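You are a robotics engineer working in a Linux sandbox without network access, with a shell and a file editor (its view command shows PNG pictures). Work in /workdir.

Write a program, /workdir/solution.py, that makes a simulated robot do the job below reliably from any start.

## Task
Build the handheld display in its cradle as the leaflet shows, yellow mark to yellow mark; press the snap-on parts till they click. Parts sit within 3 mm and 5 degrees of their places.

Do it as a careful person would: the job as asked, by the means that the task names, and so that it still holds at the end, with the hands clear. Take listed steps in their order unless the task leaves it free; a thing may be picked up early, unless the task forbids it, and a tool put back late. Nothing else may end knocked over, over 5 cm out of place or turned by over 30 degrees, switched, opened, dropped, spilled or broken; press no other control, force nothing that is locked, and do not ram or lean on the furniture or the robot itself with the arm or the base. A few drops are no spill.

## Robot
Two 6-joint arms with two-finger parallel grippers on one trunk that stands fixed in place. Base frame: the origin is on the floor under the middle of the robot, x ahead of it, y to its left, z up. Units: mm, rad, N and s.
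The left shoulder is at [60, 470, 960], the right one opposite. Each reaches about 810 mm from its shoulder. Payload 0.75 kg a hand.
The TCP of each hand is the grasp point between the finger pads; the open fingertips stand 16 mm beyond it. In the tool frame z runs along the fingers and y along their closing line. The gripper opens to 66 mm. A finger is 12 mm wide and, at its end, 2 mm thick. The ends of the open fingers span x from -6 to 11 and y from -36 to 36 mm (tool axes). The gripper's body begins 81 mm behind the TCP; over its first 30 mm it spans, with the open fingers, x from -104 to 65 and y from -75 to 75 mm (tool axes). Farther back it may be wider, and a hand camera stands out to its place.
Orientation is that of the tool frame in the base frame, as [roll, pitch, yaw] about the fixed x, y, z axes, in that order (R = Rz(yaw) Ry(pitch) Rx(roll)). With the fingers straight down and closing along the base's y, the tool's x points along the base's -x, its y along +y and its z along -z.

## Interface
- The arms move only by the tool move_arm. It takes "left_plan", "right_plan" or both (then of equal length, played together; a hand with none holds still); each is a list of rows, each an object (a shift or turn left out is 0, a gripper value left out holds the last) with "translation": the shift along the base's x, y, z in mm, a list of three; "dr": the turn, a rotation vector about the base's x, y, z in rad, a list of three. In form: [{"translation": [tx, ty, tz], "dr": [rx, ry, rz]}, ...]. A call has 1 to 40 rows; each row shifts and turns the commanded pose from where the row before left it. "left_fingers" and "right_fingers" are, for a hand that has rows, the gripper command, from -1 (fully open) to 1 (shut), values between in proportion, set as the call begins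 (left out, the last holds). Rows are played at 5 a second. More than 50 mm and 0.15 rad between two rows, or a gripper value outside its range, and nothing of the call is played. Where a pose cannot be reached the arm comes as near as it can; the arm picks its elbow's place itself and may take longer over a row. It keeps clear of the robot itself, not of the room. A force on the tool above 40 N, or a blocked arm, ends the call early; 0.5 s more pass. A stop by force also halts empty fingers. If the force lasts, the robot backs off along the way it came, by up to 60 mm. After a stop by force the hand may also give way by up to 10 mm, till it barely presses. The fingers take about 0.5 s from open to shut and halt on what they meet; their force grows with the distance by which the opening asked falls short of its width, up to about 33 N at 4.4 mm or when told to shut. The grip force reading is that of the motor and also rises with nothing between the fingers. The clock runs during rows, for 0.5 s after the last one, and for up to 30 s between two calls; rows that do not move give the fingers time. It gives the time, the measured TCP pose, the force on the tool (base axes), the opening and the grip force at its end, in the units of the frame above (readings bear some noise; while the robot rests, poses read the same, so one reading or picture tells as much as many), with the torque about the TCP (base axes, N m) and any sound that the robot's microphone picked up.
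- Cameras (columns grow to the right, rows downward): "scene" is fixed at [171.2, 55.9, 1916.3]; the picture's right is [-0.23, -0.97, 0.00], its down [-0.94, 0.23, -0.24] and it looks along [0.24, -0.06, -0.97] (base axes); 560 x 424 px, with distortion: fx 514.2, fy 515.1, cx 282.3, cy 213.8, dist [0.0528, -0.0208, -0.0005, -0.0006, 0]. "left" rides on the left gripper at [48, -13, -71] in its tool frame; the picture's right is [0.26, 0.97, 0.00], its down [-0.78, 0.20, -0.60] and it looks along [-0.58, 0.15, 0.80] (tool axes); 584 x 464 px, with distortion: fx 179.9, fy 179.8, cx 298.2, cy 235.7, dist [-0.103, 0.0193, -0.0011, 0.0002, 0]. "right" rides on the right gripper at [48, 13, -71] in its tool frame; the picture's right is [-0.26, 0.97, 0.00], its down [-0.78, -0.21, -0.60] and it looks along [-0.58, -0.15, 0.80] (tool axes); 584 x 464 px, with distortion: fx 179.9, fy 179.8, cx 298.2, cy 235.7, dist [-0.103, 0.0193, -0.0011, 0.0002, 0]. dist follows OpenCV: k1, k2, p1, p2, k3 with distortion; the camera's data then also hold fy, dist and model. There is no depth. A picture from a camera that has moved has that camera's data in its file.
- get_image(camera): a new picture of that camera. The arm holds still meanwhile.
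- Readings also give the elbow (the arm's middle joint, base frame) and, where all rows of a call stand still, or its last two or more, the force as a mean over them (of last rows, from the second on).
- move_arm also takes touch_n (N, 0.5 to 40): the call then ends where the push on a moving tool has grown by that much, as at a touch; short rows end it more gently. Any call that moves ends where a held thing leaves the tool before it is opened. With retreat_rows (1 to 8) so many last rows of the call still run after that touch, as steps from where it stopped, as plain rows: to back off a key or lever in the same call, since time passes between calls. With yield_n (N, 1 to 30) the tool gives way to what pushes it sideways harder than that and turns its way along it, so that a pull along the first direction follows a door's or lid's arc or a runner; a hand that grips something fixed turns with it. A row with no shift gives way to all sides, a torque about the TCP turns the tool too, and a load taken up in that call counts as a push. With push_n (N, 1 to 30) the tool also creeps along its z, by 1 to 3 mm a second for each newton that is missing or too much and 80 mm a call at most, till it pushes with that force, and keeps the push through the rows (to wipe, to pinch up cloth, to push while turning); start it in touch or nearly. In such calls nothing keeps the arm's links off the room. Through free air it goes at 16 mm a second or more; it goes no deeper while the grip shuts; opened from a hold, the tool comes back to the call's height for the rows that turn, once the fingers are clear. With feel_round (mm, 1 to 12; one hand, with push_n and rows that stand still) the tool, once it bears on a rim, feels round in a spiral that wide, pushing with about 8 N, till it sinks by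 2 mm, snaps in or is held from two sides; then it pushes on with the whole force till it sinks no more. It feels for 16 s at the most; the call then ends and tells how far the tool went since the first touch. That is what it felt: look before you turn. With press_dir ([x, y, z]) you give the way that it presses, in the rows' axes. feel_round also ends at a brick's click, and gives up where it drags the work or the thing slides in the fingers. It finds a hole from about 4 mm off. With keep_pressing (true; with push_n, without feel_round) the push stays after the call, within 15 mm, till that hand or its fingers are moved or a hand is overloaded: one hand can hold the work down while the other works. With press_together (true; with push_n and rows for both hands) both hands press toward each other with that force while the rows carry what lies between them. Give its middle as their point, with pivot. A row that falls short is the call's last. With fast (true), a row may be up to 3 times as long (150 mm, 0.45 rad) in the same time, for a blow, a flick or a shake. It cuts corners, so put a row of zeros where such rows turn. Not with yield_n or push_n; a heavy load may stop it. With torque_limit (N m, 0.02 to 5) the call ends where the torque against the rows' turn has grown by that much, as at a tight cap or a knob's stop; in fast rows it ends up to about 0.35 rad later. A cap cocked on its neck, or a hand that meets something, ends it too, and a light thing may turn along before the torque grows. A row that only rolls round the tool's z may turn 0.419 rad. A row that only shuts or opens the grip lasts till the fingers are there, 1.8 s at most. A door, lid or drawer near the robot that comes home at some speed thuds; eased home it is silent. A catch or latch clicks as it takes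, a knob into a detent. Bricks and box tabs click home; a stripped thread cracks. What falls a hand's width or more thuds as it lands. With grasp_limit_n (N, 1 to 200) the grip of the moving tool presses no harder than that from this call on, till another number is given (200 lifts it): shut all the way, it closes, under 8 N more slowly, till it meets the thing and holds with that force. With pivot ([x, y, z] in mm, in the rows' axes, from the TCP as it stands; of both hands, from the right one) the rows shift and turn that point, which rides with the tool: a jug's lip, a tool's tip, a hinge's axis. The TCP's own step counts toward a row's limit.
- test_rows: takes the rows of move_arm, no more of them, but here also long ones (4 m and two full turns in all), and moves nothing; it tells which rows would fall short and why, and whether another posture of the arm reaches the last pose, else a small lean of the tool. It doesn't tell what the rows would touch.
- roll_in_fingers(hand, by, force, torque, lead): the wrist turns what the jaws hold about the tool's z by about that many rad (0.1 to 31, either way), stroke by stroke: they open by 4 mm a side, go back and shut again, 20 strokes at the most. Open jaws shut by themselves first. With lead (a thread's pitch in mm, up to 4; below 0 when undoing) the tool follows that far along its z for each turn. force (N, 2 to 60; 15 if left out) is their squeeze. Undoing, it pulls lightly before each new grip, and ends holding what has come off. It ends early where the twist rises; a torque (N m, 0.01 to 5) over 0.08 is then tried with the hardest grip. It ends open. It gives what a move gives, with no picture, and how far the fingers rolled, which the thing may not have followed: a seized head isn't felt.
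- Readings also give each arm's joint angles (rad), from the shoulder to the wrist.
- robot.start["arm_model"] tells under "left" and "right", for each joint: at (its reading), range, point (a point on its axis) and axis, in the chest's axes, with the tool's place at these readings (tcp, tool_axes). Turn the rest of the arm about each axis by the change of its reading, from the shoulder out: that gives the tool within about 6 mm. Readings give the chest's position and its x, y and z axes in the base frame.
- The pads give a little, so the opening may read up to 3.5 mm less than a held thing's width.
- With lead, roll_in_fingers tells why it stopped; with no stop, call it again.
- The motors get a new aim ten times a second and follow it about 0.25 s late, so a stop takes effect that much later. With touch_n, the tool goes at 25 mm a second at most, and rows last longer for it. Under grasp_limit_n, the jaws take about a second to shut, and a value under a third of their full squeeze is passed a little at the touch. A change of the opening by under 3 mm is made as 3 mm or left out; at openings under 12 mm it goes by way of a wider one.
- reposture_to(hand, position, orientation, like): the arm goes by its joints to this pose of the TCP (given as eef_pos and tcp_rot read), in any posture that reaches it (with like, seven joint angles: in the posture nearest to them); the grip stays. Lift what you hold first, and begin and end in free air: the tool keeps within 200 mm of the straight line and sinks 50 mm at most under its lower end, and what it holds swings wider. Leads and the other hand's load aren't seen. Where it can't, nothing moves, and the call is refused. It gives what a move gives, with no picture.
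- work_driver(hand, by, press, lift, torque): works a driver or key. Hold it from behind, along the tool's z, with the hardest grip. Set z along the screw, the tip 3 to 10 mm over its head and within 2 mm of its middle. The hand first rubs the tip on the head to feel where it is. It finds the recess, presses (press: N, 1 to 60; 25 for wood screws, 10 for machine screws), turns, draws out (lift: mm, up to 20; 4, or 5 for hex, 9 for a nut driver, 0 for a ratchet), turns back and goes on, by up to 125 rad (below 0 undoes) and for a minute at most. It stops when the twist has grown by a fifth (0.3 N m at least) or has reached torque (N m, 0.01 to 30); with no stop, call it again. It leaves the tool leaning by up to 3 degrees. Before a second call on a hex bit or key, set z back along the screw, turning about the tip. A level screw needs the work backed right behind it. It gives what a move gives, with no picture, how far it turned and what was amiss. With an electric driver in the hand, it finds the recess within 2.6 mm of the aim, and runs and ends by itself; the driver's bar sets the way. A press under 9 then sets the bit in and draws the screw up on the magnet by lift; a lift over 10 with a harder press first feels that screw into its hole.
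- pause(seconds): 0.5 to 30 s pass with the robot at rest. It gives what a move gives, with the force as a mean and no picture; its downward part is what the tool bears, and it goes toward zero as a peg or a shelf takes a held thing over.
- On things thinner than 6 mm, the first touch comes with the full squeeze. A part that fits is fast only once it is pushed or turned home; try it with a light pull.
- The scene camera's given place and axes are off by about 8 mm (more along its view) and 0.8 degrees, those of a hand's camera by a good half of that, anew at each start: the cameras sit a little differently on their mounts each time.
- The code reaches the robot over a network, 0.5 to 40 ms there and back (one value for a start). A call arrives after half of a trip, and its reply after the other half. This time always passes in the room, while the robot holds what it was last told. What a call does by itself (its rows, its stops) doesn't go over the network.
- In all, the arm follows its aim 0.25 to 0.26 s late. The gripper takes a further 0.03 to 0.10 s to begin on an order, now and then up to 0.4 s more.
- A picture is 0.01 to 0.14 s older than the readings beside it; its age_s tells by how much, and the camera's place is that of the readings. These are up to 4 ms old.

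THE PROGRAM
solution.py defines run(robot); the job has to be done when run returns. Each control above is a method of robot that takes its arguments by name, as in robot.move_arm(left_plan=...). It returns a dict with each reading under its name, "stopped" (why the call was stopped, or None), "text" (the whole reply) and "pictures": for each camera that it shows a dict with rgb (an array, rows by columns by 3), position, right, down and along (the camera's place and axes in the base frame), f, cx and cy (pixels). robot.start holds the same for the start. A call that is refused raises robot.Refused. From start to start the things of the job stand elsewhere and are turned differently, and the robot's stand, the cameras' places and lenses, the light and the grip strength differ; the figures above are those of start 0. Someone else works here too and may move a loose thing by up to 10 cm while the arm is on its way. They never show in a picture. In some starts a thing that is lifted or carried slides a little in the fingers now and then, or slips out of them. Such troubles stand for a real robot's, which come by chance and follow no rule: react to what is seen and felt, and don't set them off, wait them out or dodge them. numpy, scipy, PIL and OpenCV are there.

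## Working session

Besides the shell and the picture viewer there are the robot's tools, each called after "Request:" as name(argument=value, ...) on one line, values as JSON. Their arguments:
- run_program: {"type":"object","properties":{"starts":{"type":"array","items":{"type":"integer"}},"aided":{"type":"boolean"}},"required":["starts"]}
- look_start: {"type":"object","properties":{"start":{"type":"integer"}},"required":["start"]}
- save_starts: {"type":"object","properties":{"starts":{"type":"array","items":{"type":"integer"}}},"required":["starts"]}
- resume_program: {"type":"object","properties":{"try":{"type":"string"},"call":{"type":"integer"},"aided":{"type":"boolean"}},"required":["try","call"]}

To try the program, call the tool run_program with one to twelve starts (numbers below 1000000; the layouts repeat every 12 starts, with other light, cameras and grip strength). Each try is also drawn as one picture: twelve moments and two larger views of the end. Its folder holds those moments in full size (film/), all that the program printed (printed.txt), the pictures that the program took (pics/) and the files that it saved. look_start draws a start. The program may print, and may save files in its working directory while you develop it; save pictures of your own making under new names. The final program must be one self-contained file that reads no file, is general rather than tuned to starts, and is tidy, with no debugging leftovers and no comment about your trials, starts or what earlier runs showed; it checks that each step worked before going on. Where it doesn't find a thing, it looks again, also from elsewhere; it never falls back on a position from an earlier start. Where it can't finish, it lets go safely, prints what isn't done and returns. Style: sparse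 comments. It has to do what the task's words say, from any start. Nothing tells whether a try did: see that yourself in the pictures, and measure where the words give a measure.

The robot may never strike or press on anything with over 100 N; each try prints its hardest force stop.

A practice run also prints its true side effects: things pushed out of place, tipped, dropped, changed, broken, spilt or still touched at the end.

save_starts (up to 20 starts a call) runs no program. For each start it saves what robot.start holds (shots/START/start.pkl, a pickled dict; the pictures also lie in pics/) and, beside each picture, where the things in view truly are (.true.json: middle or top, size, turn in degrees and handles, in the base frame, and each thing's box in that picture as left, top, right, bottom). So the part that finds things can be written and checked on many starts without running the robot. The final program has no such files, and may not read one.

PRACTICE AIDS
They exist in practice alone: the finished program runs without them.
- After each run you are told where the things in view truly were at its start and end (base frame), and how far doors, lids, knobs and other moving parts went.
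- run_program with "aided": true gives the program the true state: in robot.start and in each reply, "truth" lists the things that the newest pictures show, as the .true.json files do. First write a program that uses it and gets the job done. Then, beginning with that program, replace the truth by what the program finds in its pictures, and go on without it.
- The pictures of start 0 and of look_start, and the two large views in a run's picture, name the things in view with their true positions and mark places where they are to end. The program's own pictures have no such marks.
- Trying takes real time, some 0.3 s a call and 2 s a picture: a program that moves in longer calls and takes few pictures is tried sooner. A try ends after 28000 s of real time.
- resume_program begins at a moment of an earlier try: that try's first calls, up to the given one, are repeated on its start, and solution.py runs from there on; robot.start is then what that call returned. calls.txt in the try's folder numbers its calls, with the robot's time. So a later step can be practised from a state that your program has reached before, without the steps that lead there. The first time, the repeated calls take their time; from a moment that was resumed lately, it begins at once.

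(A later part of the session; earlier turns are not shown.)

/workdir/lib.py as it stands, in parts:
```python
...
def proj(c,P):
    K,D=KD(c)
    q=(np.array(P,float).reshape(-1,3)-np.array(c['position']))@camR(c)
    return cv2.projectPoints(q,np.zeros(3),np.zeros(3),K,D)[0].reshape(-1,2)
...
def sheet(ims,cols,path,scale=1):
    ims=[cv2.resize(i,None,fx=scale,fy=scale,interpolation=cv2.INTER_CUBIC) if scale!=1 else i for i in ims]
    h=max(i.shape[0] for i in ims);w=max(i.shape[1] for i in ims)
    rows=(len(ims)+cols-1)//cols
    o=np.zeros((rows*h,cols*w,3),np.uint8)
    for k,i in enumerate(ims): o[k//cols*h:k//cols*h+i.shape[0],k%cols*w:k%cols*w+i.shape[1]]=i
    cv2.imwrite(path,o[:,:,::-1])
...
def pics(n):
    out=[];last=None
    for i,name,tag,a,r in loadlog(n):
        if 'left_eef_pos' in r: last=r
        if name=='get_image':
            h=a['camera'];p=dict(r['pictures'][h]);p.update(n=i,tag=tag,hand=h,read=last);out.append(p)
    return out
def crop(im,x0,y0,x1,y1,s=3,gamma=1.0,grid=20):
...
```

View /workdir/tmp/a.png

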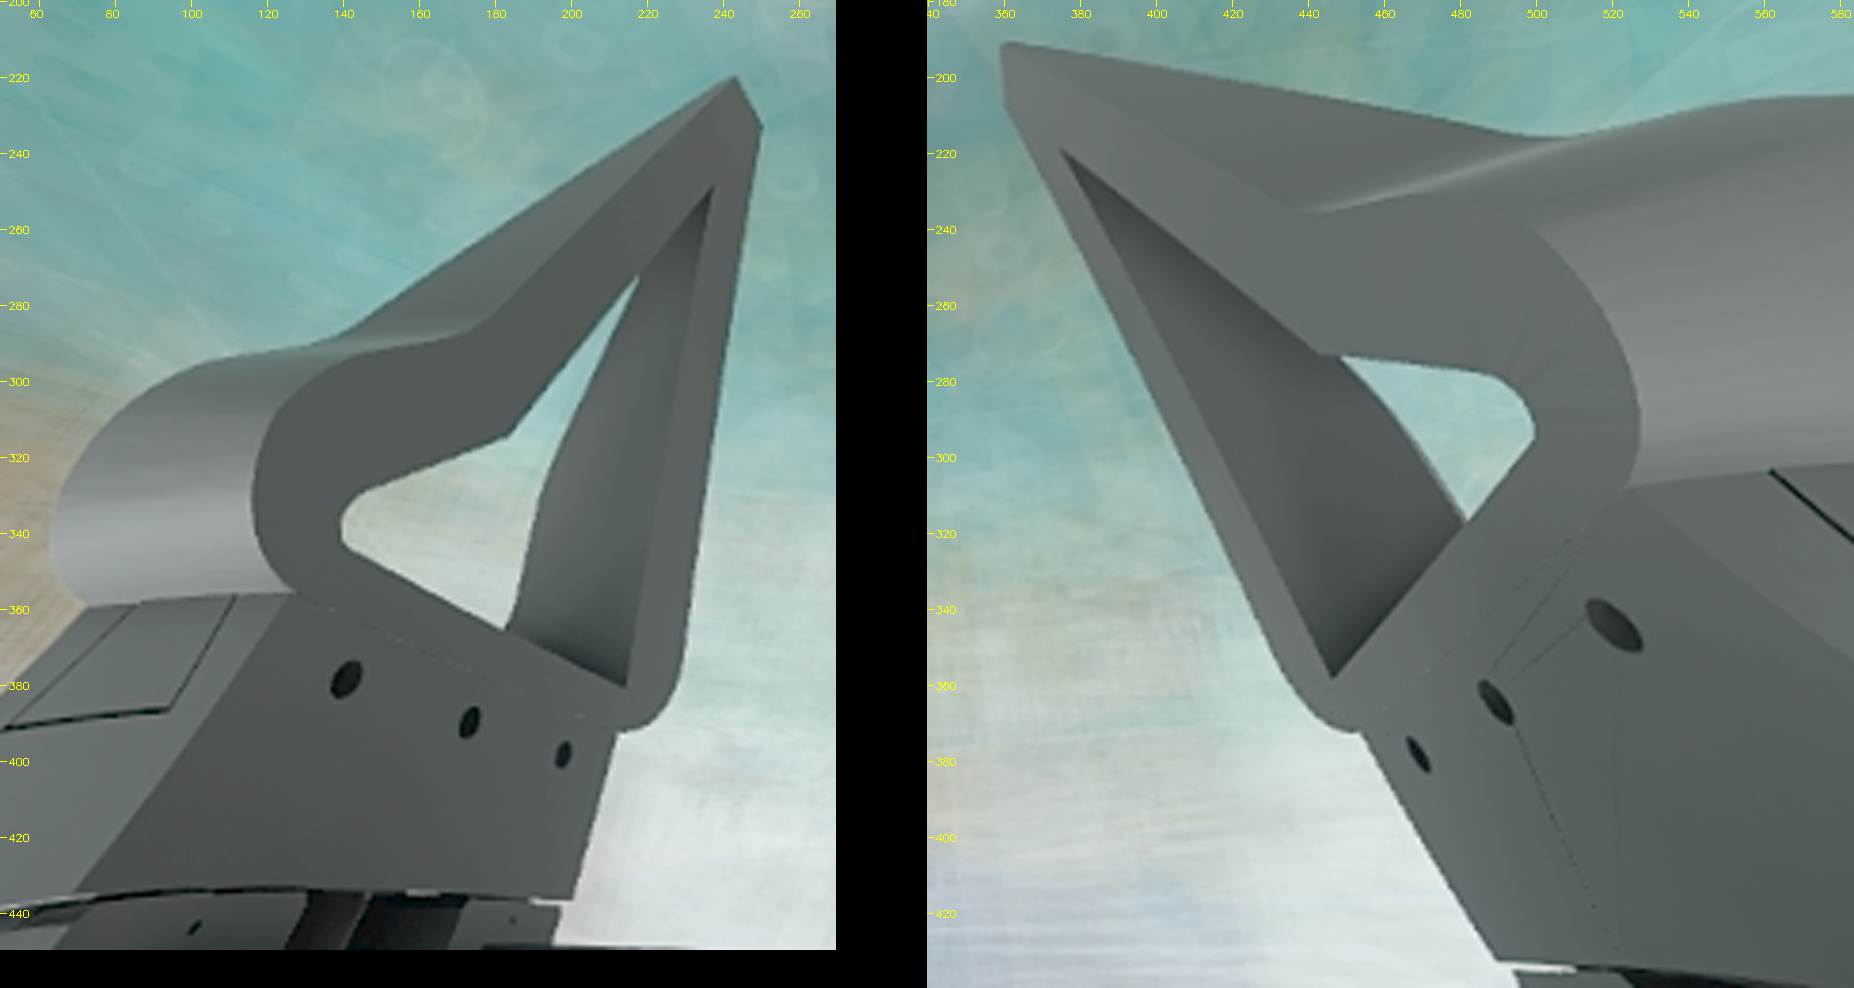

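```bash
cd /workdir; cat > fing1.py <<'EOF'
from lib import *
from scipy.optimize import least_squares
np.set_printoptions(precision=2,suppress=True,linewidth=200)
c=dict(pics(8)[0]); 
Lp=lambda X,Y:(50+X/3.8-.5,200+Y/3.8-.5)
Rp=lambda X,Y:(340+(X-927)/3.8-.5,180+Y/3.8-.5)
A=lambda X,Y,y0:(X/1.5-.5,164+(Y-y0)/1.5-.5)
names='tipF tipB apex kink hB hF jF jB h1 h2 h3 baseB conc'.split()
pr=[((736,76),(1001,43)),((763,127),(1005,107)),((713,185),(1060,146)),((510,435),(1322,353)),((627,688),(1333,679)),((341,541),(1535,438)),((296,593),(1630,486)),((616,732),(1361,733)),((346,679),(1614,625)),((469,722),(1496,702)),((563,754),(1418,754)),((572,899),(1496,960)),((475,330),(1305,211))]
obs=[]
for i,(a,b) in enumerate(pr): obs+=[(i,-1,66,Lp(*a)),(i,1,66,Rp(*b))]
for i,p in ((0,(405,523)),(1,(413,543)),(8,(291,772)),(9,(332,790)),(10,(363,802)),(4,(381,773)),(2,(399,568))): obs.append((i,-1,33.1,A(*p,450)))
for i,p in ((8,(396,1219)),(9,(424,1238)),(10,(443,1250)),(0,(448,963))): obs.append((i,-1,0,A(*p,900)))
obs.append((0,1,33.1,A(494,502,450)))
R0=np.array([[-.2565,.9665,0],[-.775,-.206,-.597],[-.577,-.153,.802]]).T
R0=Rot.from_matrix(R0).as_matrix()
def cam(x):
    R=Rot.from_rotvec(x[3:6]).as_matrix()@R0
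    return dict(c,position=np.array([48,13,-71])+x[:3],right=R[:,0],down=R[:,1],along=R[:,2])
def res(x):
    X=x[6:].reshape(-1,3)
    P=np.array([[X[i,0],s*(w/2+X[i,1]),X[i,2]] for i,s,w,uv in obs])
    return np.r_[(proj(cam(x),P)-[o[3] for o in obs]).ravel(),x[3:6]/0.008*.5,(X[0,2]-16)*10,(X[0,0]+X[1,0])*5]
x=least_squares(res,np.r_[np.zeros(6),np.tile([0,0,-20.],13)]).x
print(x[:3],np.degrees(x[3:6]),np.std(res(x)))
for n,p in zip(names,x[6:].reshape(-1,3)): print(n,p)
cm=cam(x)
pickle.dump(cm,open('tmp/cm.pkl','wb'))
EOF
python3 fing1.py
```

```text
[-0.17 -1.76 -0.9 ] [-0.09 -0.    0.16] 0.43243785130884294
tipF [ 4.41  0.03 16.  ]
tipB [-4.41 -0.63 14.49]
apex [-1.56  1.56 -2.49]
kink [  5.57   6.02 -42.77]
hB [-21.34   6.8  -54.99]
hF [ 13.76   6.67 -55.45]
jF [ 13.7    8.2  -58.36]
jB [-21.45   6.61 -58.81]
h1 [  8.41   6.74 -61.83]
h2 [ -3.04   6.58 -61.78]
h3 [-14.77   6.62 -61.63]
baseB [-22.18   6.89 -70.25]
conc [ 14.04   6.09 -37.68]
```

```bash
mkdir -p /workdir/src; cd /workdir; cat > src/a_head.py <<'EOF'
"""Assembles the handheld display in its cradle, guided by the two hand cameras."""
import cv2
import numpy as np
from numpy.lib.stride_tricks import sliding_window_view
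from scipy.ndimage import gaussian_filter1d
from scipy.optimize import least_squares
from scipy.spatial import ConvexHull
from scipy.spatial.transform import Rotation

DEG = np.pi / 180


# ---------------------------------------------------------------- poses (4 x 4, mm)

def pose(p=(0, 0, 0), rot=None):
    T = np.eye(4)
    T[:3, 3] = p
    if rot is not None:
        T[:3, :3] = rot
    return T


def rotation(v):
    return cv2.Rodrigues(np.asarray(v, float))[0]


def twist(d):
    return pose(d[:3], rotation(d[3:]))


def untwist(T):
    return np.r_[T[:3, 3], Rotation.from_matrix(T[:3, :3]).as_rotvec()]


def inv(T):
    return pose(-T[:3, :3].T @ T[:3, 3], T[:3, :3].T)


def apply(T, pts):
    return np.asarray(pts, float) @ T[:3, :3].T + T[:3, 3]


def flat(x, y, z, yaw=0.0):
    return pose((x, y, z), rotation((0, 0, yaw)))


def yaw_of(T):
    return np.arctan2(T[1, 0] - T[0, 1], T[0, 0] + T[1, 1])


def tilt_of(T):
    return np.arccos(np.clip(T[2, 2], -1, 1))


def shifted(T, d):
    return pose(T[:3, 3] + d, T[:3, :3])


def wrap(a, period=2 * np.pi):
    return (a + period / 2) % period - period / 2


def norm(v):
    return np.linalg.norm(v, axis=-1)


EOF
cat > src/b_solids.py <<'EOF'
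# ---------------------------------------------------------------- solid models

class Solid:
    """A convex body, less the convex bodies in `cuts`."""

    def __init__(self, pts, colour=None, cuts=(), edges=True):
        self.pts, self.cuts, self.has_edges = np.asarray(pts, float), cuts, edges
        self.colour = None if colour is None else np.asarray(colour, float)
        hull = ConvexHull(self.pts)
        eq = hull.equations
        face = (np.abs((eq[:, None] - eq[None]) * [1, 1, 1, 0.02]).max(2) < 2e-3).argmax(1)
        self.planes = eq[np.unique(face)]
        self.centre = (self.pts.min(0) + self.pts.max(0)) / 2
        self.radius = norm(self.pts - self.centre).max()
        self.edges = sorted((*sorted(np.delete(tri, k)), eq[i, :3].tolist(), eq[j, :3].tolist())
                            for i, tri in enumerate(hull.simplices) for k, j in enumerate(hull.neighbors[i])
                            if face[i] < face[j])

    def span(self, origin, rays):
        """Where each ray enters and leaves, and the faces there."""
        slope = rays @ self.planes[:, :3].T
        slope[slope == 0] = 1e-12
        t = -(self.planes[:, :3] @ origin + self.planes[:, 3]) / slope
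        near, far = np.where(slope < 0, t, -np.inf), np.where(slope > 0, t, np.inf)
        i, j, k = near.argmax(1), far.argmin(1), np.arange(len(rays))
        return near[k, i], far[k, j], self.planes[i, :3], self.planes[j, :3]

    def hit(self, origin, rays):
        t, leave, normal, _ = self.span(origin, rays)
        colour = np.tile(self.colour, (len(rays), 1))
        spans = [cut.span(origin, rays) for cut in self.cuts]
        for _ in range(min(len(spans), 2)):
            for cut, (t0, t1, _, n1) in zip(self.cuts, spans):
                inside = (t0 <= t + 1e-6) & (t1 > t)
                t[inside], normal[inside] = t1[inside], -n1[inside]
                colour[inside] = self.colour if cut.colour is None else cut.colour
        return np.where((t < leave) & (t > 0), t, np.inf), normal, colour


class Shape:
    """Solids in one frame, with points along their edges."""

    def __init__(self, solids, step=2.5):
        self.solids, rows = solids, []
        for body in [b for s in solids for b in (s, *s.cuts) if b.has_edges]:
            for i, j, n0, n1 in body.edges:
                a, d = body.pts[i], body.pts[j] - body.pts[i]
                count = max(1, int(norm(d) / step + 0.37))
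                rows += [[*(a + d * (k + 0.5) / count), *(d / count), *n0, *n1] for k in range(count)]
        rows = np.array(rows).reshape(-1, 4, 3)
        self.pts, self.along, self.n0, self.n1 = rows.transpose(1, 0, 2)
        self.sharp = (self.n0 * self.n1).sum(1) < 0.8
        self.corners = np.vstack([s.pts for s in solids])
        self.low, self.high = self.corners.min(0), self.corners.max(0)


def loft(*layers):
    return [(x, y, z) for outline, z in layers for x, y in outline]


def rect(length, width, x=0.0, y=0.0, corner=0.0):
    a, b = length / 2, width / 2
    if not corner:
        return [(x + sx * a, y + sy * b) for sx in (-1, 1) for sy in (-1, 1)]
    return [(x + sx * (a - corner + corner * np.cos(t)), y + sy * (b - corner + corner * np.sin(t)))
            for sx in (-1, 1) for sy in (-1, 1) for t in np.linspace(0, np.pi / 2, 4)]


def disc(diameter, x=0.0, y=0.0):
    n = 12 if diameter < 10 else 20 if diameter < 25 else 32
    r = diameter / 2 / np.cos(0.8 * np.pi / n)
    return [(x + r * np.cos(t), y + r * np.sin(t)) for t in np.arange(n) * 2 * np.pi / n]


def slab(outline, z0, z1, colour=None, cuts=(), edges=True):
    return Solid(loft((outline, z0), (outline, z1)), colour, cuts, edges)


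def cast(scene, origin, rays):
    """Depth, shaded colour and index in `scene` (-1: the bench) along unit rays."""
    depth = np.where(rays[:, 2] < -1e-3, (BENCH_Z - origin[2]) / np.minimum(rays[:, 2], -1e-3), 1e6)
    colour, owner = np.tile(np.array(BENCH, float), (len(rays), 1)), np.full(len(rays), -1)
    for index, (shape, T) in enumerate(scene):
        o, local = apply(inv(T), origin), rays @ T[:3, :3]
        for solid in shape.solids:
            v = solid.centre - o
            reach = v @ v - solid.radius ** 2
            near = np.flatnonzero(local @ v > np.sqrt(reach)) if reach > 0 else np.arange(len(rays))
            if len(near):
                t, normal, albedo = solid.hit(o, local[near])
                first = t < depth[near]
                k = near[first]
                depth[k], owner[k] = t[first], index
                colour[k] = albedo[first] * (0.6 + 0.4 * np.maximum(normal[first] @ T[2, :3], 0))[:, None]
    return depth, colour, owner


EOF
cat > src/d_vision.py <<'EOF'
# ---------------------------------------------------------------- fitting models to pictures

class View:
    """A picture, its lens and the best known pose of its camera."""
    lenses = {}

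    def __init__(self, picture, T=None):
        self.rgb = np.asarray(picture["rgb"], np.float32)
        self.f = np.array([picture["f"], picture.get("fy", picture["f"])])
        self.c = np.array([picture["cx"], picture["cy"]])
        self.dist = np.array(picture.get("dist", [0] * 5), float)
        self.size = np.array(self.rgb.shape[1::-1])
        axes = np.array([picture["right"], picture["down"], picture["along"]], float).T
        self.T = pose(picture["position"], Rotation.from_matrix(axes).as_matrix()) if T is None else T
        self.hidden = np.zeros(self.rgb.shape[:2], np.uint8)
        self.blurred = {}

    def pixels(self, q):
        z = np.maximum(q[..., 2], 0.2 * norm(q[..., :2]) + 1e-6)
        x, y = q[..., 0] / z, q[..., 1] / z
        k1, k2, p1, p2, k3 = self.dist
        r = x * x + y * y
        gain = 1 + r * (k1 + r * (k2 + r * k3))
        return np.stack([x * gain + 2 * p1 * x * y + p2 * (r + 2 * x * x),
                         y * gain + 2 * p2 * x * y + p1 * (r + 2 * y * y)], -1) * self.f + self.c

    def project(self, pts):
        return self.pixels(apply(inv(self.T), pts))

    def rays(self, uv):
        key = (*self.f, *self.c, *self.dist)
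        if key not in self.lenses:
            grid = np.stack(np.meshgrid(*map(np.arange, self.size)), -1).reshape(-1, 1, 2).astype(np.float32)
            K = np.array([[self.f[0], 0, self.c[0]], [0, self.f[1], self.c[1]], [0, 0, 1]])
            xy = cv2.undistortPointsIter(grid, K, self.dist, None, None, (cv2.TERM_CRITERIA_COUNT, 30, 0))
            self.lenses[key] = xy.reshape(*self.size[::-1], 2)
        xy = lookup(self.lenses[key], uv).astype(float)
        d = np.concatenate([xy, np.ones_like(xy[..., :1])], -1) @ self.T[:3, :3].T
        return d / norm(d)[..., None]

    def shows(self, uv, margin=3):
        inside = ((uv > margin) & (uv < self.size - 1 - margin)).all(-1)
        return inside & (lookup(self.hidden, uv, cv2.INTER_NEAREST) == 0)

    def image(self, scale):
        if scale not in self.blurred:
            self.blurred[scale] = cv2.GaussianBlur(self.rgb, (0, 0), 0.6 * scale) if scale > 1 else self.rgb
        return self.blurred[scale]


def lookup(image, uv, mode=cv2.INTER_LINEAR):
    pts = np.asarray(uv, np.float32).reshape(-1, 2)
    padded = np.vstack([pts, np.zeros((1024 - len(pts) % 1024, 2), np.float32)]).reshape(-1, 1024, 2)
    out = cv2.remap(image, padded, None, mode, borderMode=cv2.BORDER_REPLICATE)
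    return out.reshape(-1, *image.shape[2:])[:len(pts)].reshape(*np.shape(uv)[:-1], *image.shape[2:])


class Edges:
    """The visible edge points of the bodies in `group`, each with the colour profile expected across it."""
    TAPS = np.arange(-3.25, 3.3, 0.5)

    def __init__(self, view, group, others=(), scale=1, most=900):
        self.view, self.scale, eye = view, scale, view.T[:3, 3]
        parts = []
        for index, (shape, T) in enumerate(group):
            sight = shape.pts - apply(inv(T), eye)
            k = np.flatnonzero(shape.sharp | ((shape.n0 * sight).sum(1) * (shape.n1 * sight).sum(1) < 0))
            parts.append(np.c_[apply(T, shape.pts[k]), shape.along[k] @ T[:3, :3].T, np.full(len(k), index), k])
        parts = np.vstack(parts)
        parts = parts[view.shows(view.project(parts[:, :3]), 4 * scale)]
        scene = [*group, *others]
        sight = parts[:, :3] - eye
        parts = parts[cast(scene, eye, sight / norm(sight)[:, None])[0] > norm(sight) - 0.7]
        uv = view.project(parts[:, :3])
        tangent = (view.project(parts[:, :3] + 0.01 * parts[:, 3:6]) - uv) * 100
        length = norm(tangent) + 1e-6
        spacing = max(2.0 * scale, length.sum() / most)
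        keep = np.diff(np.cumsum(np.minimum(length / spacing, 1)) // 1, prepend=0) > 0
        parts, uv, tangent = parts[keep], uv[keep], (tangent / length[:, None])[keep]
        normal = tangent[:, ::-1] * [1, -1]

        taps = uv[:, None] + normal[:, None] * self.TAPS[:, None] * scale
        depth, colour, owner = cast(scene, eye, view.rays(taps).reshape(-1, 3))
        depth, owner = depth.reshape(-1, 14), owner.reshape(-1, 14)
        far = norm(parts[:, :3] - eye)[:, None]
        own = ((owner == parts[:, 6:7]) & (np.abs(depth - far) < 0.03 * scale * far))[:, 6:8].any(1)
        covered = ((owner >= len(group)) & (depth < far - 1)).any(1) | ~view.shows(taps, 0).all(1)
        colour = colour.reshape(-1, 14, 3)
        step = norm(colour[:, 7] - colour[:, 6])
        slope = gaussian_filter1d(np.diff(colour, axis=1), 1.7, axis=1, mode="constant")
        k = own & ~covered & (step > 8)
        self.pts, self.source = parts[k, :3], parts[k, 6:].astype(int)
        self.uv, self.normal, self.tangent, self.slope = uv[k], normal[k], tangent[k], slope[k]
        self.contrast = np.sqrt((self.slope ** 2).sum((1, 2)))
        self.weight = self.contrast / (self.contrast + 6)

    def response(self, reach):
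        """How well each profile matches the picture at shifts of half a scaled pixel, within +-reach steps."""
        along = np.arange(-reach - 6.5, reach + 7) * 0.5 * self.scale
        line = self.uv[:, None] + self.normal[:, None] * along[:, None]
        image = self.view.image(self.scale)
        seen = sum(lookup(image, line + self.tangent[:, None] * k * self.scale) for k in (-0.8, 0, 0.8)) / 3
        seen = sliding_window_view(np.diff(seen, axis=1), 13, axis=1)
        window = np.exp(-0.5 * (np.arange(-6, 7) / 4.0) ** 2).astype(np.float32)
        match = np.einsum("nscw,nwc->ns", seen, (self.slope * window[:, None]).astype(np.float32))
        energy = np.einsum("nscw,w->ns", seen * seen, window)
        expected = np.sqrt(np.einsum("nwc,w->n", self.slope ** 2, window))[:, None]
        match = match / expected / np.sqrt(energy + 4 + (0.2 * expected) ** 2)
        return np.where(self.view.shows(line[:, 6:-7], 0), match, 0)

    def jacobian(self, frame):
        """Pixels across each edge for a small twist of the group in `frame`."""
        local = apply(inv(frame), self.pts)
        steps = np.diag([0.01] * 3 + [1e-4] * 3)
        return np.stack([((self.view.project(apply(frame @ twist(d), local)) - self.uv) * self.normal).sum(1) / d.sum()
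                         for d in steps], 1)


def peaks(table, centre, width):
    """Per row: place (in steps from the middle) and height of the best peak near `centre`."""
    reach = table.shape[1] // 2
    steps = np.arange(-reach, reach + 1)
    is_peak = np.zeros(table.shape, bool)
    is_peak[:, 1:-1] = (table[:, 1:-1] >= table[:, :-2]) & (table[:, 1:-1] > table[:, 2:])
    best = np.where(is_peak, table * np.exp(-0.5 * ((steps - centre[:, None]) / width) ** 2), 0).argmax(1)
    best, rows = np.clip(best, 1, 2 * reach - 1), np.arange(len(table))
    a, b, c = table[rows, best - 1], table[rows, best], table[rows, best + 1]
    return (best - reach + np.clip(0.5 * (a - c) / np.minimum(a - 2 * b + c, -1e-6), -1, 1),
            np.where(is_peak[rows, best], np.maximum(b, 0), 0))


def search(table, J, weight, spread, rng):
    """The twist within the prior `spread` that puts most edges on a response."""
    reach, rows = table.shape[1] // 2, np.arange(len(table))
    gain = np.pad(np.maximum(table, 0) ** 2 * weight[:, None], ((0, 0), (1, 1))) / weight.sum()
    gain, J = gaussian_filter1d(gain, 1.0, axis=1), (J @ spread).astype(np.float32)
    best = np.zeros((1, 6))
    for width in (1.1, 0.45, 0.2, 0.08):
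        trial = np.vstack([best, best[rng.integers(len(best), size=1200)] + width * rng.standard_normal((1200, 6))])
        index = np.clip(np.rint(trial.astype(np.float32) @ J.T).astype(int) + reach + 1, 0, 2 * reach + 2)
        best = trial[np.argsort(0.004 * (trial ** 2).sum(1) - gain[rows, index].sum(1))[:12]]
    return spread @ best[0]


class Fit:
    """Moves `group` as one body till its edges lie on the picture's.

    `spread` (6 sigmas, or a 6 x 6 root of a covariance) is the prior for a twist in `frame`.
    """

    def __init__(self, view, group, frame, spread, others=(), scales=(2, 1, 1)):
        spread = np.diag(spread) if np.ndim(spread) == 1 else np.asarray(spread)
        prior = np.linalg.inv(spread @ spread.T + np.diag([1e-6] * 3 + [1e-10] * 3))
        self.frame, self.score, self.count, self.info = frame, 0.0, 0, np.zeros((6, 6))
        rng = np.random.default_rng(0)
        for stage, scale in enumerate(scales):
            move = self.frame @ inv(frame)
            edges = Edges(view, [(s, move @ T) for s, T in group], others, scale, 350 if scale > 1 else 800)
            self.count = len(edges.pts)
            if self.count < 5:
                self.score, self.info = 0.0, np.zeros((6, 6))
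                break
            J = edges.jacobian(self.frame) * 2 / scale
            reach = int(np.clip(2.6 * norm(J @ spread).max(), 8, 40)) if stage == 0 else 8
            table = edges.response(reach)
            d = search(table, J, edges.weight, spread, rng) if stage == 0 else np.zeros(6)
            so_far = untwist(inv(frame) @ self.frame)
            trust = min(1.0, 60 / self.count)
            for width in (3.0, 2.5, 2.0, 1.5, 1.5):
                at, height = peaks(table, J @ d, 1.5 * width)
                w = edges.weight * height ** 2 / (1 + ((at - J @ d) / width) ** 2) ** 2
                self.info = (J.T * w) @ J * trust
                d = np.linalg.solve(self.info + prior, (J.T * w) @ at * trust - prior @ so_far)
            self.frame = self.frame @ twist(d)
            self.edges, self.miss, self.used = edges, (at - J @ d) * scale / 2, w
            self.agree = height * np.exp(-0.5 * (self.miss / (0.9 * scale)) ** 2)
            self.score = float(self.agree @ edges.weight / edges.weight.sum())
        self.move = self.frame @ inv(frame)
        self.sigma = np.sqrt(np.diag(np.linalg.inv(self.info + prior)))


EOF
cat > devtools.py <<'EOF'
from lib import *
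import os
def load(*names,extra=''):
    g={}
    for n in names:
        f=glob.glob('/workdir/src/%s_*.py'%n)[0]
        exec(compile(open(f).read(),f,'exec'),g)
    return g
def overlay(view,fits,s=3,box=None,gamma=0.8,pad=25):
    pts=[(f.edges.view.project(f.edges.pts) if 0 else f.edges.uv,f.edges.normal,f.miss,f.agree) for f in fits if f.count>=5]
    A=np.vstack([p[0] for p in pts]) if pts else np.array([[0,0],[583,463]])
    if box is None: box=(*np.maximum(A.min(0)-pad,0).astype(int),*np.minimum(A.max(0)+pad,view.size).astype(int))
    im=crop(view.rgb.astype(np.uint8),*box,s,gamma,0).copy()
    for uv,n,m,a in pts:
        for u,nn,mm,aa in zip(uv,n,m,a):
            p=((u-box[:2]+.5)*s-.5)
            cv2.circle(im,tuple((p*8).astype(int).tolist()),8,(0,255,0) if aa>.5 else (255,255,0) if aa>.25 else (255,0,255),-1,cv2.LINE_AA,3)
    return im
def render(G,view,scene,box=(0,0,584,464),s=1):
    xs=box[0]+(np.arange(int((box[2]-box[0])*s))+.5)/s-.5; ys=box[1]+(np.arange(int((box[3]-box[1])*s))+.5)/s-.5
    uv=np.stack(np.meshgrid(xs,ys),-1)
    d,c,o=G['cast'](scene,view.T[:3,3],view.rays(uv).reshape(-1,3))
    return c.reshape(len(ys),len(xs),3).clip(0,255).astype(np.uint8)
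def rectify(G,view,T,z,x0,x1,y0,y1,s=6,gamma=0.8,grid=10):
    xs=np.arange(x0,x1,1/s);ys=np.arange(y1,y0,-1/s)
    X,Y=np.meshgrid(xs,ys);P=G['apply'](T,np.stack([X,Y,np.full(X.shape,z)],-1))
    uv=view.project(P).astype(np.float32)
    im=cv2.remap(view.rgb,uv,None,cv2.INTER_CUBIC).clip(0,255)
    im=(255*(im/255)**gamma).astype(np.uint8)
    for x in range(int(np.ceil(x0/grid))*grid,int(x1)+1,grid):
        for y in range(int(np.ceil(y0/grid))*grid,int(y1)+1,grid): cv2.circle(im,(int(round((x-x0)*s)),int(round((y1-y)*s))),1,(255,0,255),-1)
        cv2.putText(im,str(x),(int((x-x0)*s)-8,10),0,.35,(255,255,0))
    for y in range(int(np.ceil(y0/grid))*grid,int(y1)+1,grid): cv2.putText(im,str(y),(0,int((y1-y)*s)+4),0,.35,(255,255,0))
    return im
EOF
python3 -c "
from lib import *
P=pics(8)
sheet([crop(p['rgb'],0,0,584,290,1.5,.9,40) for p in P if p['tag']=='cradle'],2,'tmp/a.png')
"
```

```text
(no output)
```

View /workdir/tmp/a.png

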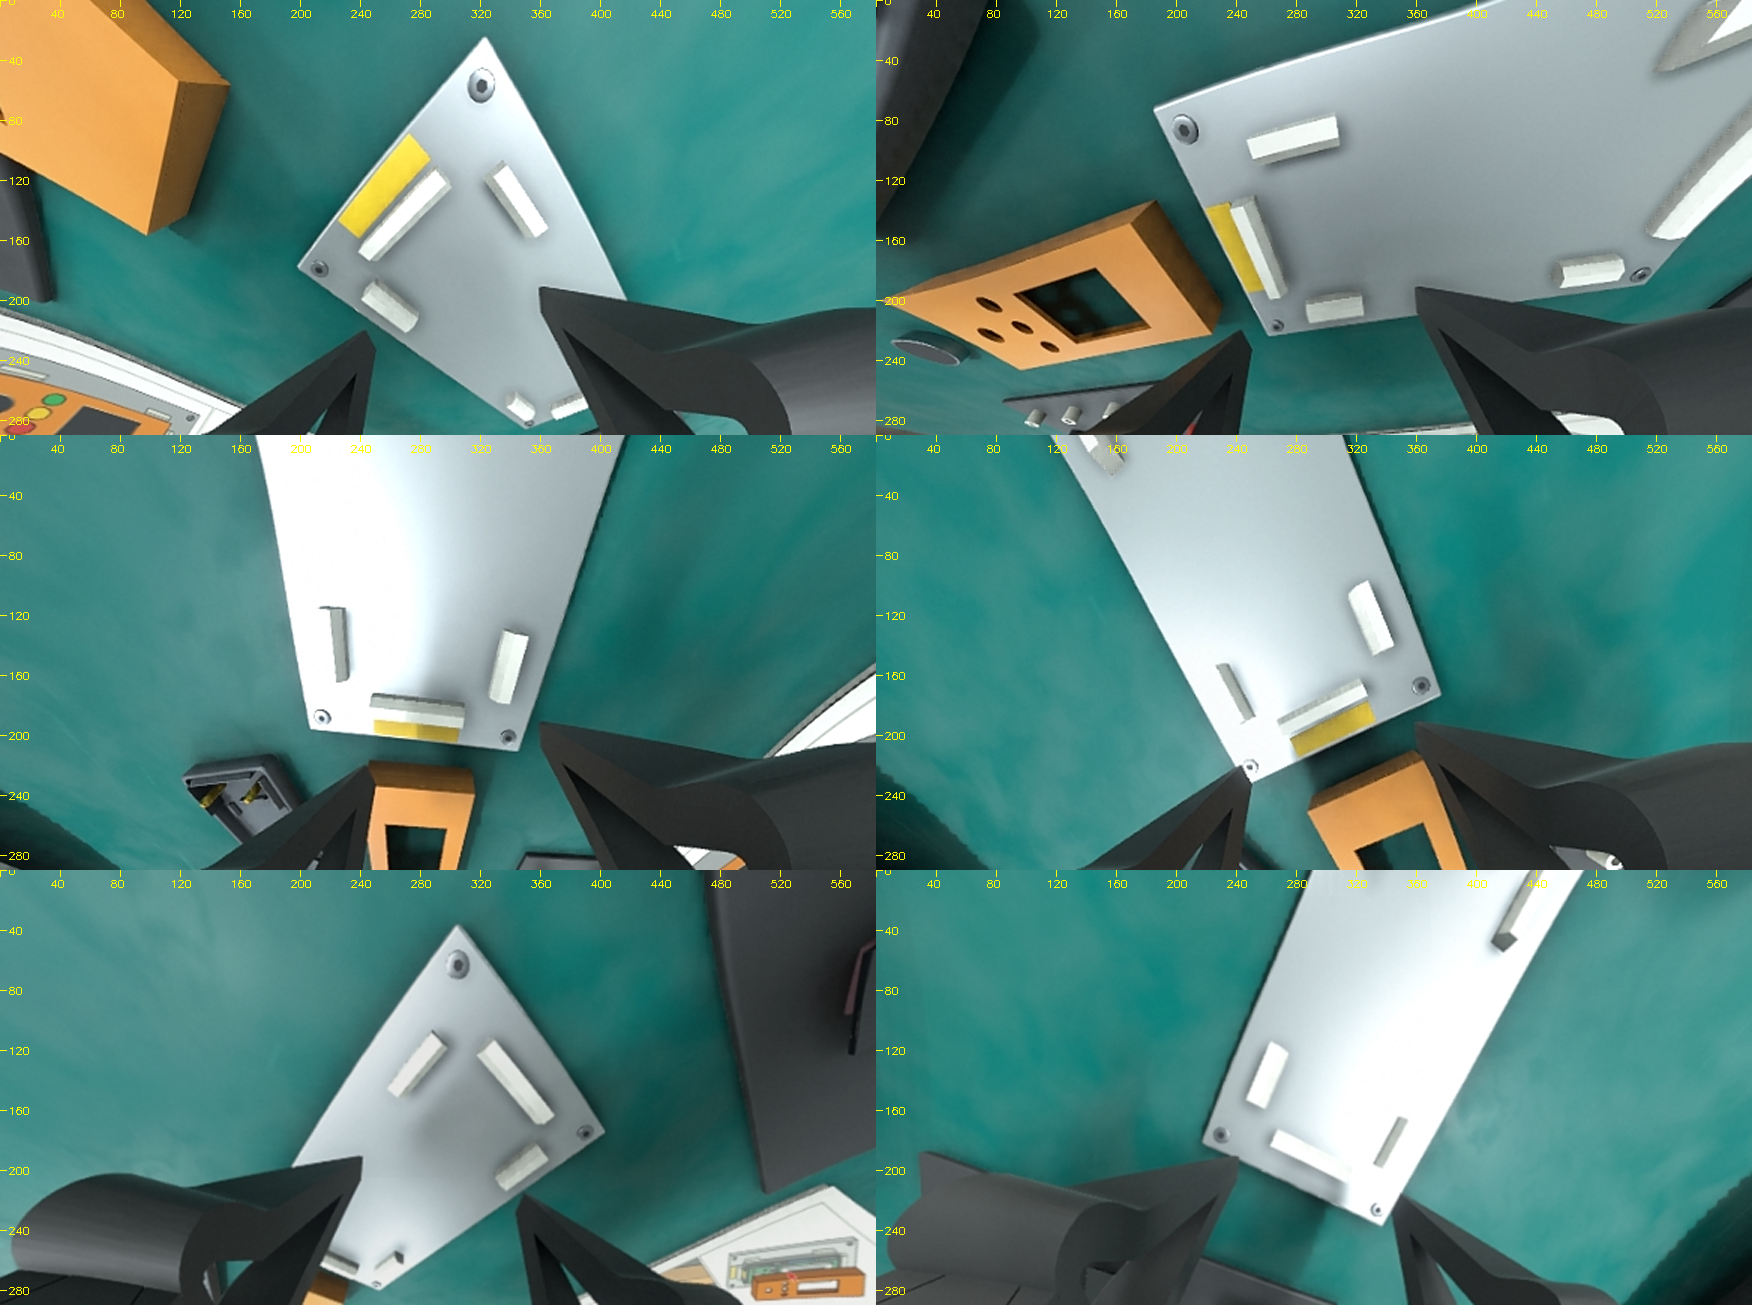

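```bash
cd /workdir; cat >> devtools.py <<'EOF'
def dimfit(G,build,D,free,obs,iters=4,prior=1.5,first=(4,2,1,1),verbose=True):
    """obs: dicts with view, frame, spread, key, arg; build(D,arg)->[(shape,T in frame)]; obs with equal key share frame"""
    D=dict(D);D0=dict(D);inv=G['inv']
    for o in obs: o.setdefault('frame0',o['frame'].copy())
    for it in range(iters):
        cache={}
        def B(name,arg):
            k=(name,repr(arg))
            if k not in cache: cache[k]=build(D if name is None else dict(D,**{name:D[name]+1e-3}),arg)
            return cache[k]
        acc={}
        for o in obs:
            arg=o.get('arg');grp=B(None,arg)
            fresh='fit' not in o
            f=G['Fit'](o['view'],[(s,o['frame']@T) for s,T in grp],o['frame'],o['spread'] if fresh else np.minimum(o['spread'],[1,1,1,.01,.01,.01]),o.get('others',()),first if fresh else (1,1))
            o['fit']=f
            if f.count<10 or f.score<o.get('min',0.25): continue
            o['frame']=f.frame
            e=f.edges;J=e.jacobian(f.frame);Jp=np.zeros((len(J),len(free)))
            def px(g):
                P=np.zeros((len(J),3))
                for i,(s,T) in enumerate(g):
                    k=e.source[:,0]==i
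                    if len(s.pts)!=len(grp[i][0].pts): return None
                    P[k]=G['apply'](f.frame@T,s.pts[e.source[k,1]])
                return (o['view'].project(P)*e.normal).sum(1)
            p0=px(grp)
            for j,n in enumerate(free):
                p=px(B(n,arg))
                if p is not None and np.abs(p-p0).max()<0.1: Jp[:,j]=(p-p0)/1e-3
            A=np.c_[J,Jp];w=f.used*0.5
            r=f.miss+J@G['untwist'](inv(o['frame0'])@f.frame)
            a=acc.setdefault(o.get('key',id(o)),[np.diag(np.r_[1/np.array(o['spread'])**2,np.zeros(len(free))]),0])
            a[0]=a[0]+(A.T*w)@A;a[1]=a[1]+(A.T*w)@r
        H=np.eye(len(free))/prior**2;b=np.array([D0[n]-D[n] for n in free])/prior**2
        for Hk,bk in acc.values():
            S=Hk[6:,:6]@np.linalg.inv(Hk[:6,:6]);H=H+Hk[6:,6:]-S@Hk[:6,6:];b=b+bk[6:]-S@bk[:6]
        d=np.linalg.solve(H,b) if free else [];sd=np.sqrt(np.diag(np.linalg.inv(H))) if free else []
        for n,x in zip(free,d): D[n]+=float(np.clip(x,-1.5,1.5))
        if verbose and it in(0,iters-1): print('scores',' '.join('%.2f'%o['fit'].score for o in obs))
    print(', '.join('%s=%.2f(%.2f)'%(n,D[n],s) for n,s in zip(free,sd)))
    return D
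EOF
cat > fing2.py <<'EOF'
from devtools import *
import time
G=load('a','b','d');G.update(BENCH_Z=-1e5,BENCH=(40,130,120));globals().update({k:v for k,v in G.items() if not k.startswith('__')})
np.set_printoptions(precision=2,suppress=True,linewidth=200)
def finger(D,s):
    y=lambda z:D['y0']+(16-z)*D['sl']/50
    o=lambda z:D['t0']+(16-z)*D['so']/50
    def P(x,z,top=None): return [(x,s*y(z),z),(x,s*(o(z) if top is None else top),z)]
    def C(x,z): return [(x,s*(y(z)-.02),z),(x,s*45,z)]
    c=(45,45,45)
    hole=Solid(C(D['ax'],D['az'])+C(D['kx'],-43)+C(D['kx'],-55)+C(D['hx'],-55))
    w=Solid(P(D['xf'],D['zf'])+P(D['xb'],D['zb'])+P(D['cx'],-38)+P(D['cx'],-52)+P(D['bx'],-52),c,[hole])
    return w
def build(D,w):
    bul=lambda s:Solid([(D['ux']+D['ur']*np.cos(t),s*yy,D['uz']+D['ur']*np.sin(t)) for t in np.arange(20)*np.pi/10 for yy in(6.5,D['uy'])],(45,45,45))
    base=lambda s:Solid([(x,s*yy,z) for x in(-22,14) for yy in(6.7,28) for z in(-55,-85)],(45,45,45),edges=False)
    return [(Shape([finger(D,s),bul(s),base(s)],1.5),pose((0,s*w/2,0))) for s in(-1,1)]
D=dict(y0=0,sl=4.8,t0=2,so=18,ax=-1.5,az=-2.5,kx=5.6,hx=-21.3,xf=4.4,zf=16,xb=-4.4,zb=15,cx=14,bx=-25,ux=13,uz=-50,ur=8.5,uy=26)
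def mount(h):
    s=1 if h=='right' else -1
    return pose((48.3,13*s,-71.1),Rot.from_matrix(np.array([[-.2565*s,.9665,0],[-.775,-.206*s,-.597],[-.577,-.153*s,.802]]).T).as_matrix())
obs=[]
def add(p,h,w,key):
    F=pose((0,0,0),np.diag([1.,-1,-1]))
    v=View(p,F@mount(h)); v.hidden[385:]=1
    obs.append(dict(view=v,frame=F,spread=np.array([3.5,3.5,3.5,.005,.005,.005]),key=key,arg=w))
P=pics(8)
for i in range(28,33): add(P[i],'right',P[i]['read']['right_gripper_width'],'a')
for h in('left','right'):
    Q=[p for p in pics(5) if p['hand']==h]; add(dict(Q[0],rgb=np.mean([p['rgb'] for p in Q],0)),h,66,h)
for i in range(0,32):
    d=pickle.load(open(f'shots/{i}/start.pkl','rb'))
    for h in('left','right'): add(d['pictures'][h],h,66,(i,h))
t=time.time()
D=dimfit(G,build,D,list(D),obs,5,prior=3);print(time.time()-t)
M=np.array([untwist(inv(o['frame0'])@o['frame']) for o in obs[7:]])
print(M[::2].mean(0),M[1::2].mean(0),M.std(0),np.abs(M).max(0))
sheet([overlay(o['view'],[o['fit']],1.5,(0,150,584,400),.5) for o in obs[1:4]+obs[5:12]],2,'tmp/a.png')
EOF
python3 fing2.py
```

```text
scores 0.31 0.25 0.32 0.26 0.29 0.29 0.32 0.28 0.31 0.26 0.33 0.27 0.30 0.26 0.27 0.22 0.33 0.25 0.30 0.23 0.32 0.25 0.22 0.23 0.33 0.29 0.32 0.27 0.33 0.29 0.34 0.30 0.34 0.29 0.30 0.24 0.31 0.28 0.32 0.31 0.34 0.27 0.34 0.29 0.27 0.26 0.33 0.29 0.33 0.28 0.28 0.29 0.35 0.33 0.27 0.24 0.34 0.28 0.26 0.29 0.33 0.26 0.36 0.31 0.28 0.13 0.31 0.24 0.33 0.25 0.35
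scores 0.34 0.41 0.40 0.23 0.34 0.42 0.40 0.38 0.31 0.31 0.40 0.36 0.34 0.38 0.32 0.27 0.41 0.35 0.37 0.26 0.40 0.27 0.19 0.31 0.41 0.34 0.39 0.27 0.37 0.32 0.40 0.35 0.34 0.40 0.37 0.17 0.39 0.34 0.44 0.38 0.42 0.34 0.42 0.42 0.33 0.32 0.40 0.36 0.38 0.39 0.41 0.37 0.40 0.42 0.36 0.25 0.44 0.37 0.31 0.43 0.42 0.38 0.44 0.35 0.34 0.08 0.44 0.29 0.38 0.32 0.43
y0=-0.96(0.14), sl=4.76(0.12), t0=4.22(0.58), so=14.33(0.77), ax=1.66(0.46), az=-3.73(0.76), kx=9.23(0.42), hx=-18.11(0.58), xf=5.80(0.52), zf=16.83(0.84), xb=-0.86(0.61), zb=9.79(1.32), cx=18.22(0.44), bx=-22.56(0.45), ux=15.30(0.42), uz=-48.76(0.10), ur=8.60(0.05), uy=30.23(0.16)
29.188414812088013
[ 1.39  0.14  3.83  0.    0.   -0.  ] [-0.25  0.22  4.93  0.   -0.   -0.  ] [3.38 2.16 3.36 0.   0.   0.  ] [ 9.68  6.02 12.01  0.01  0.01  0.01]
```

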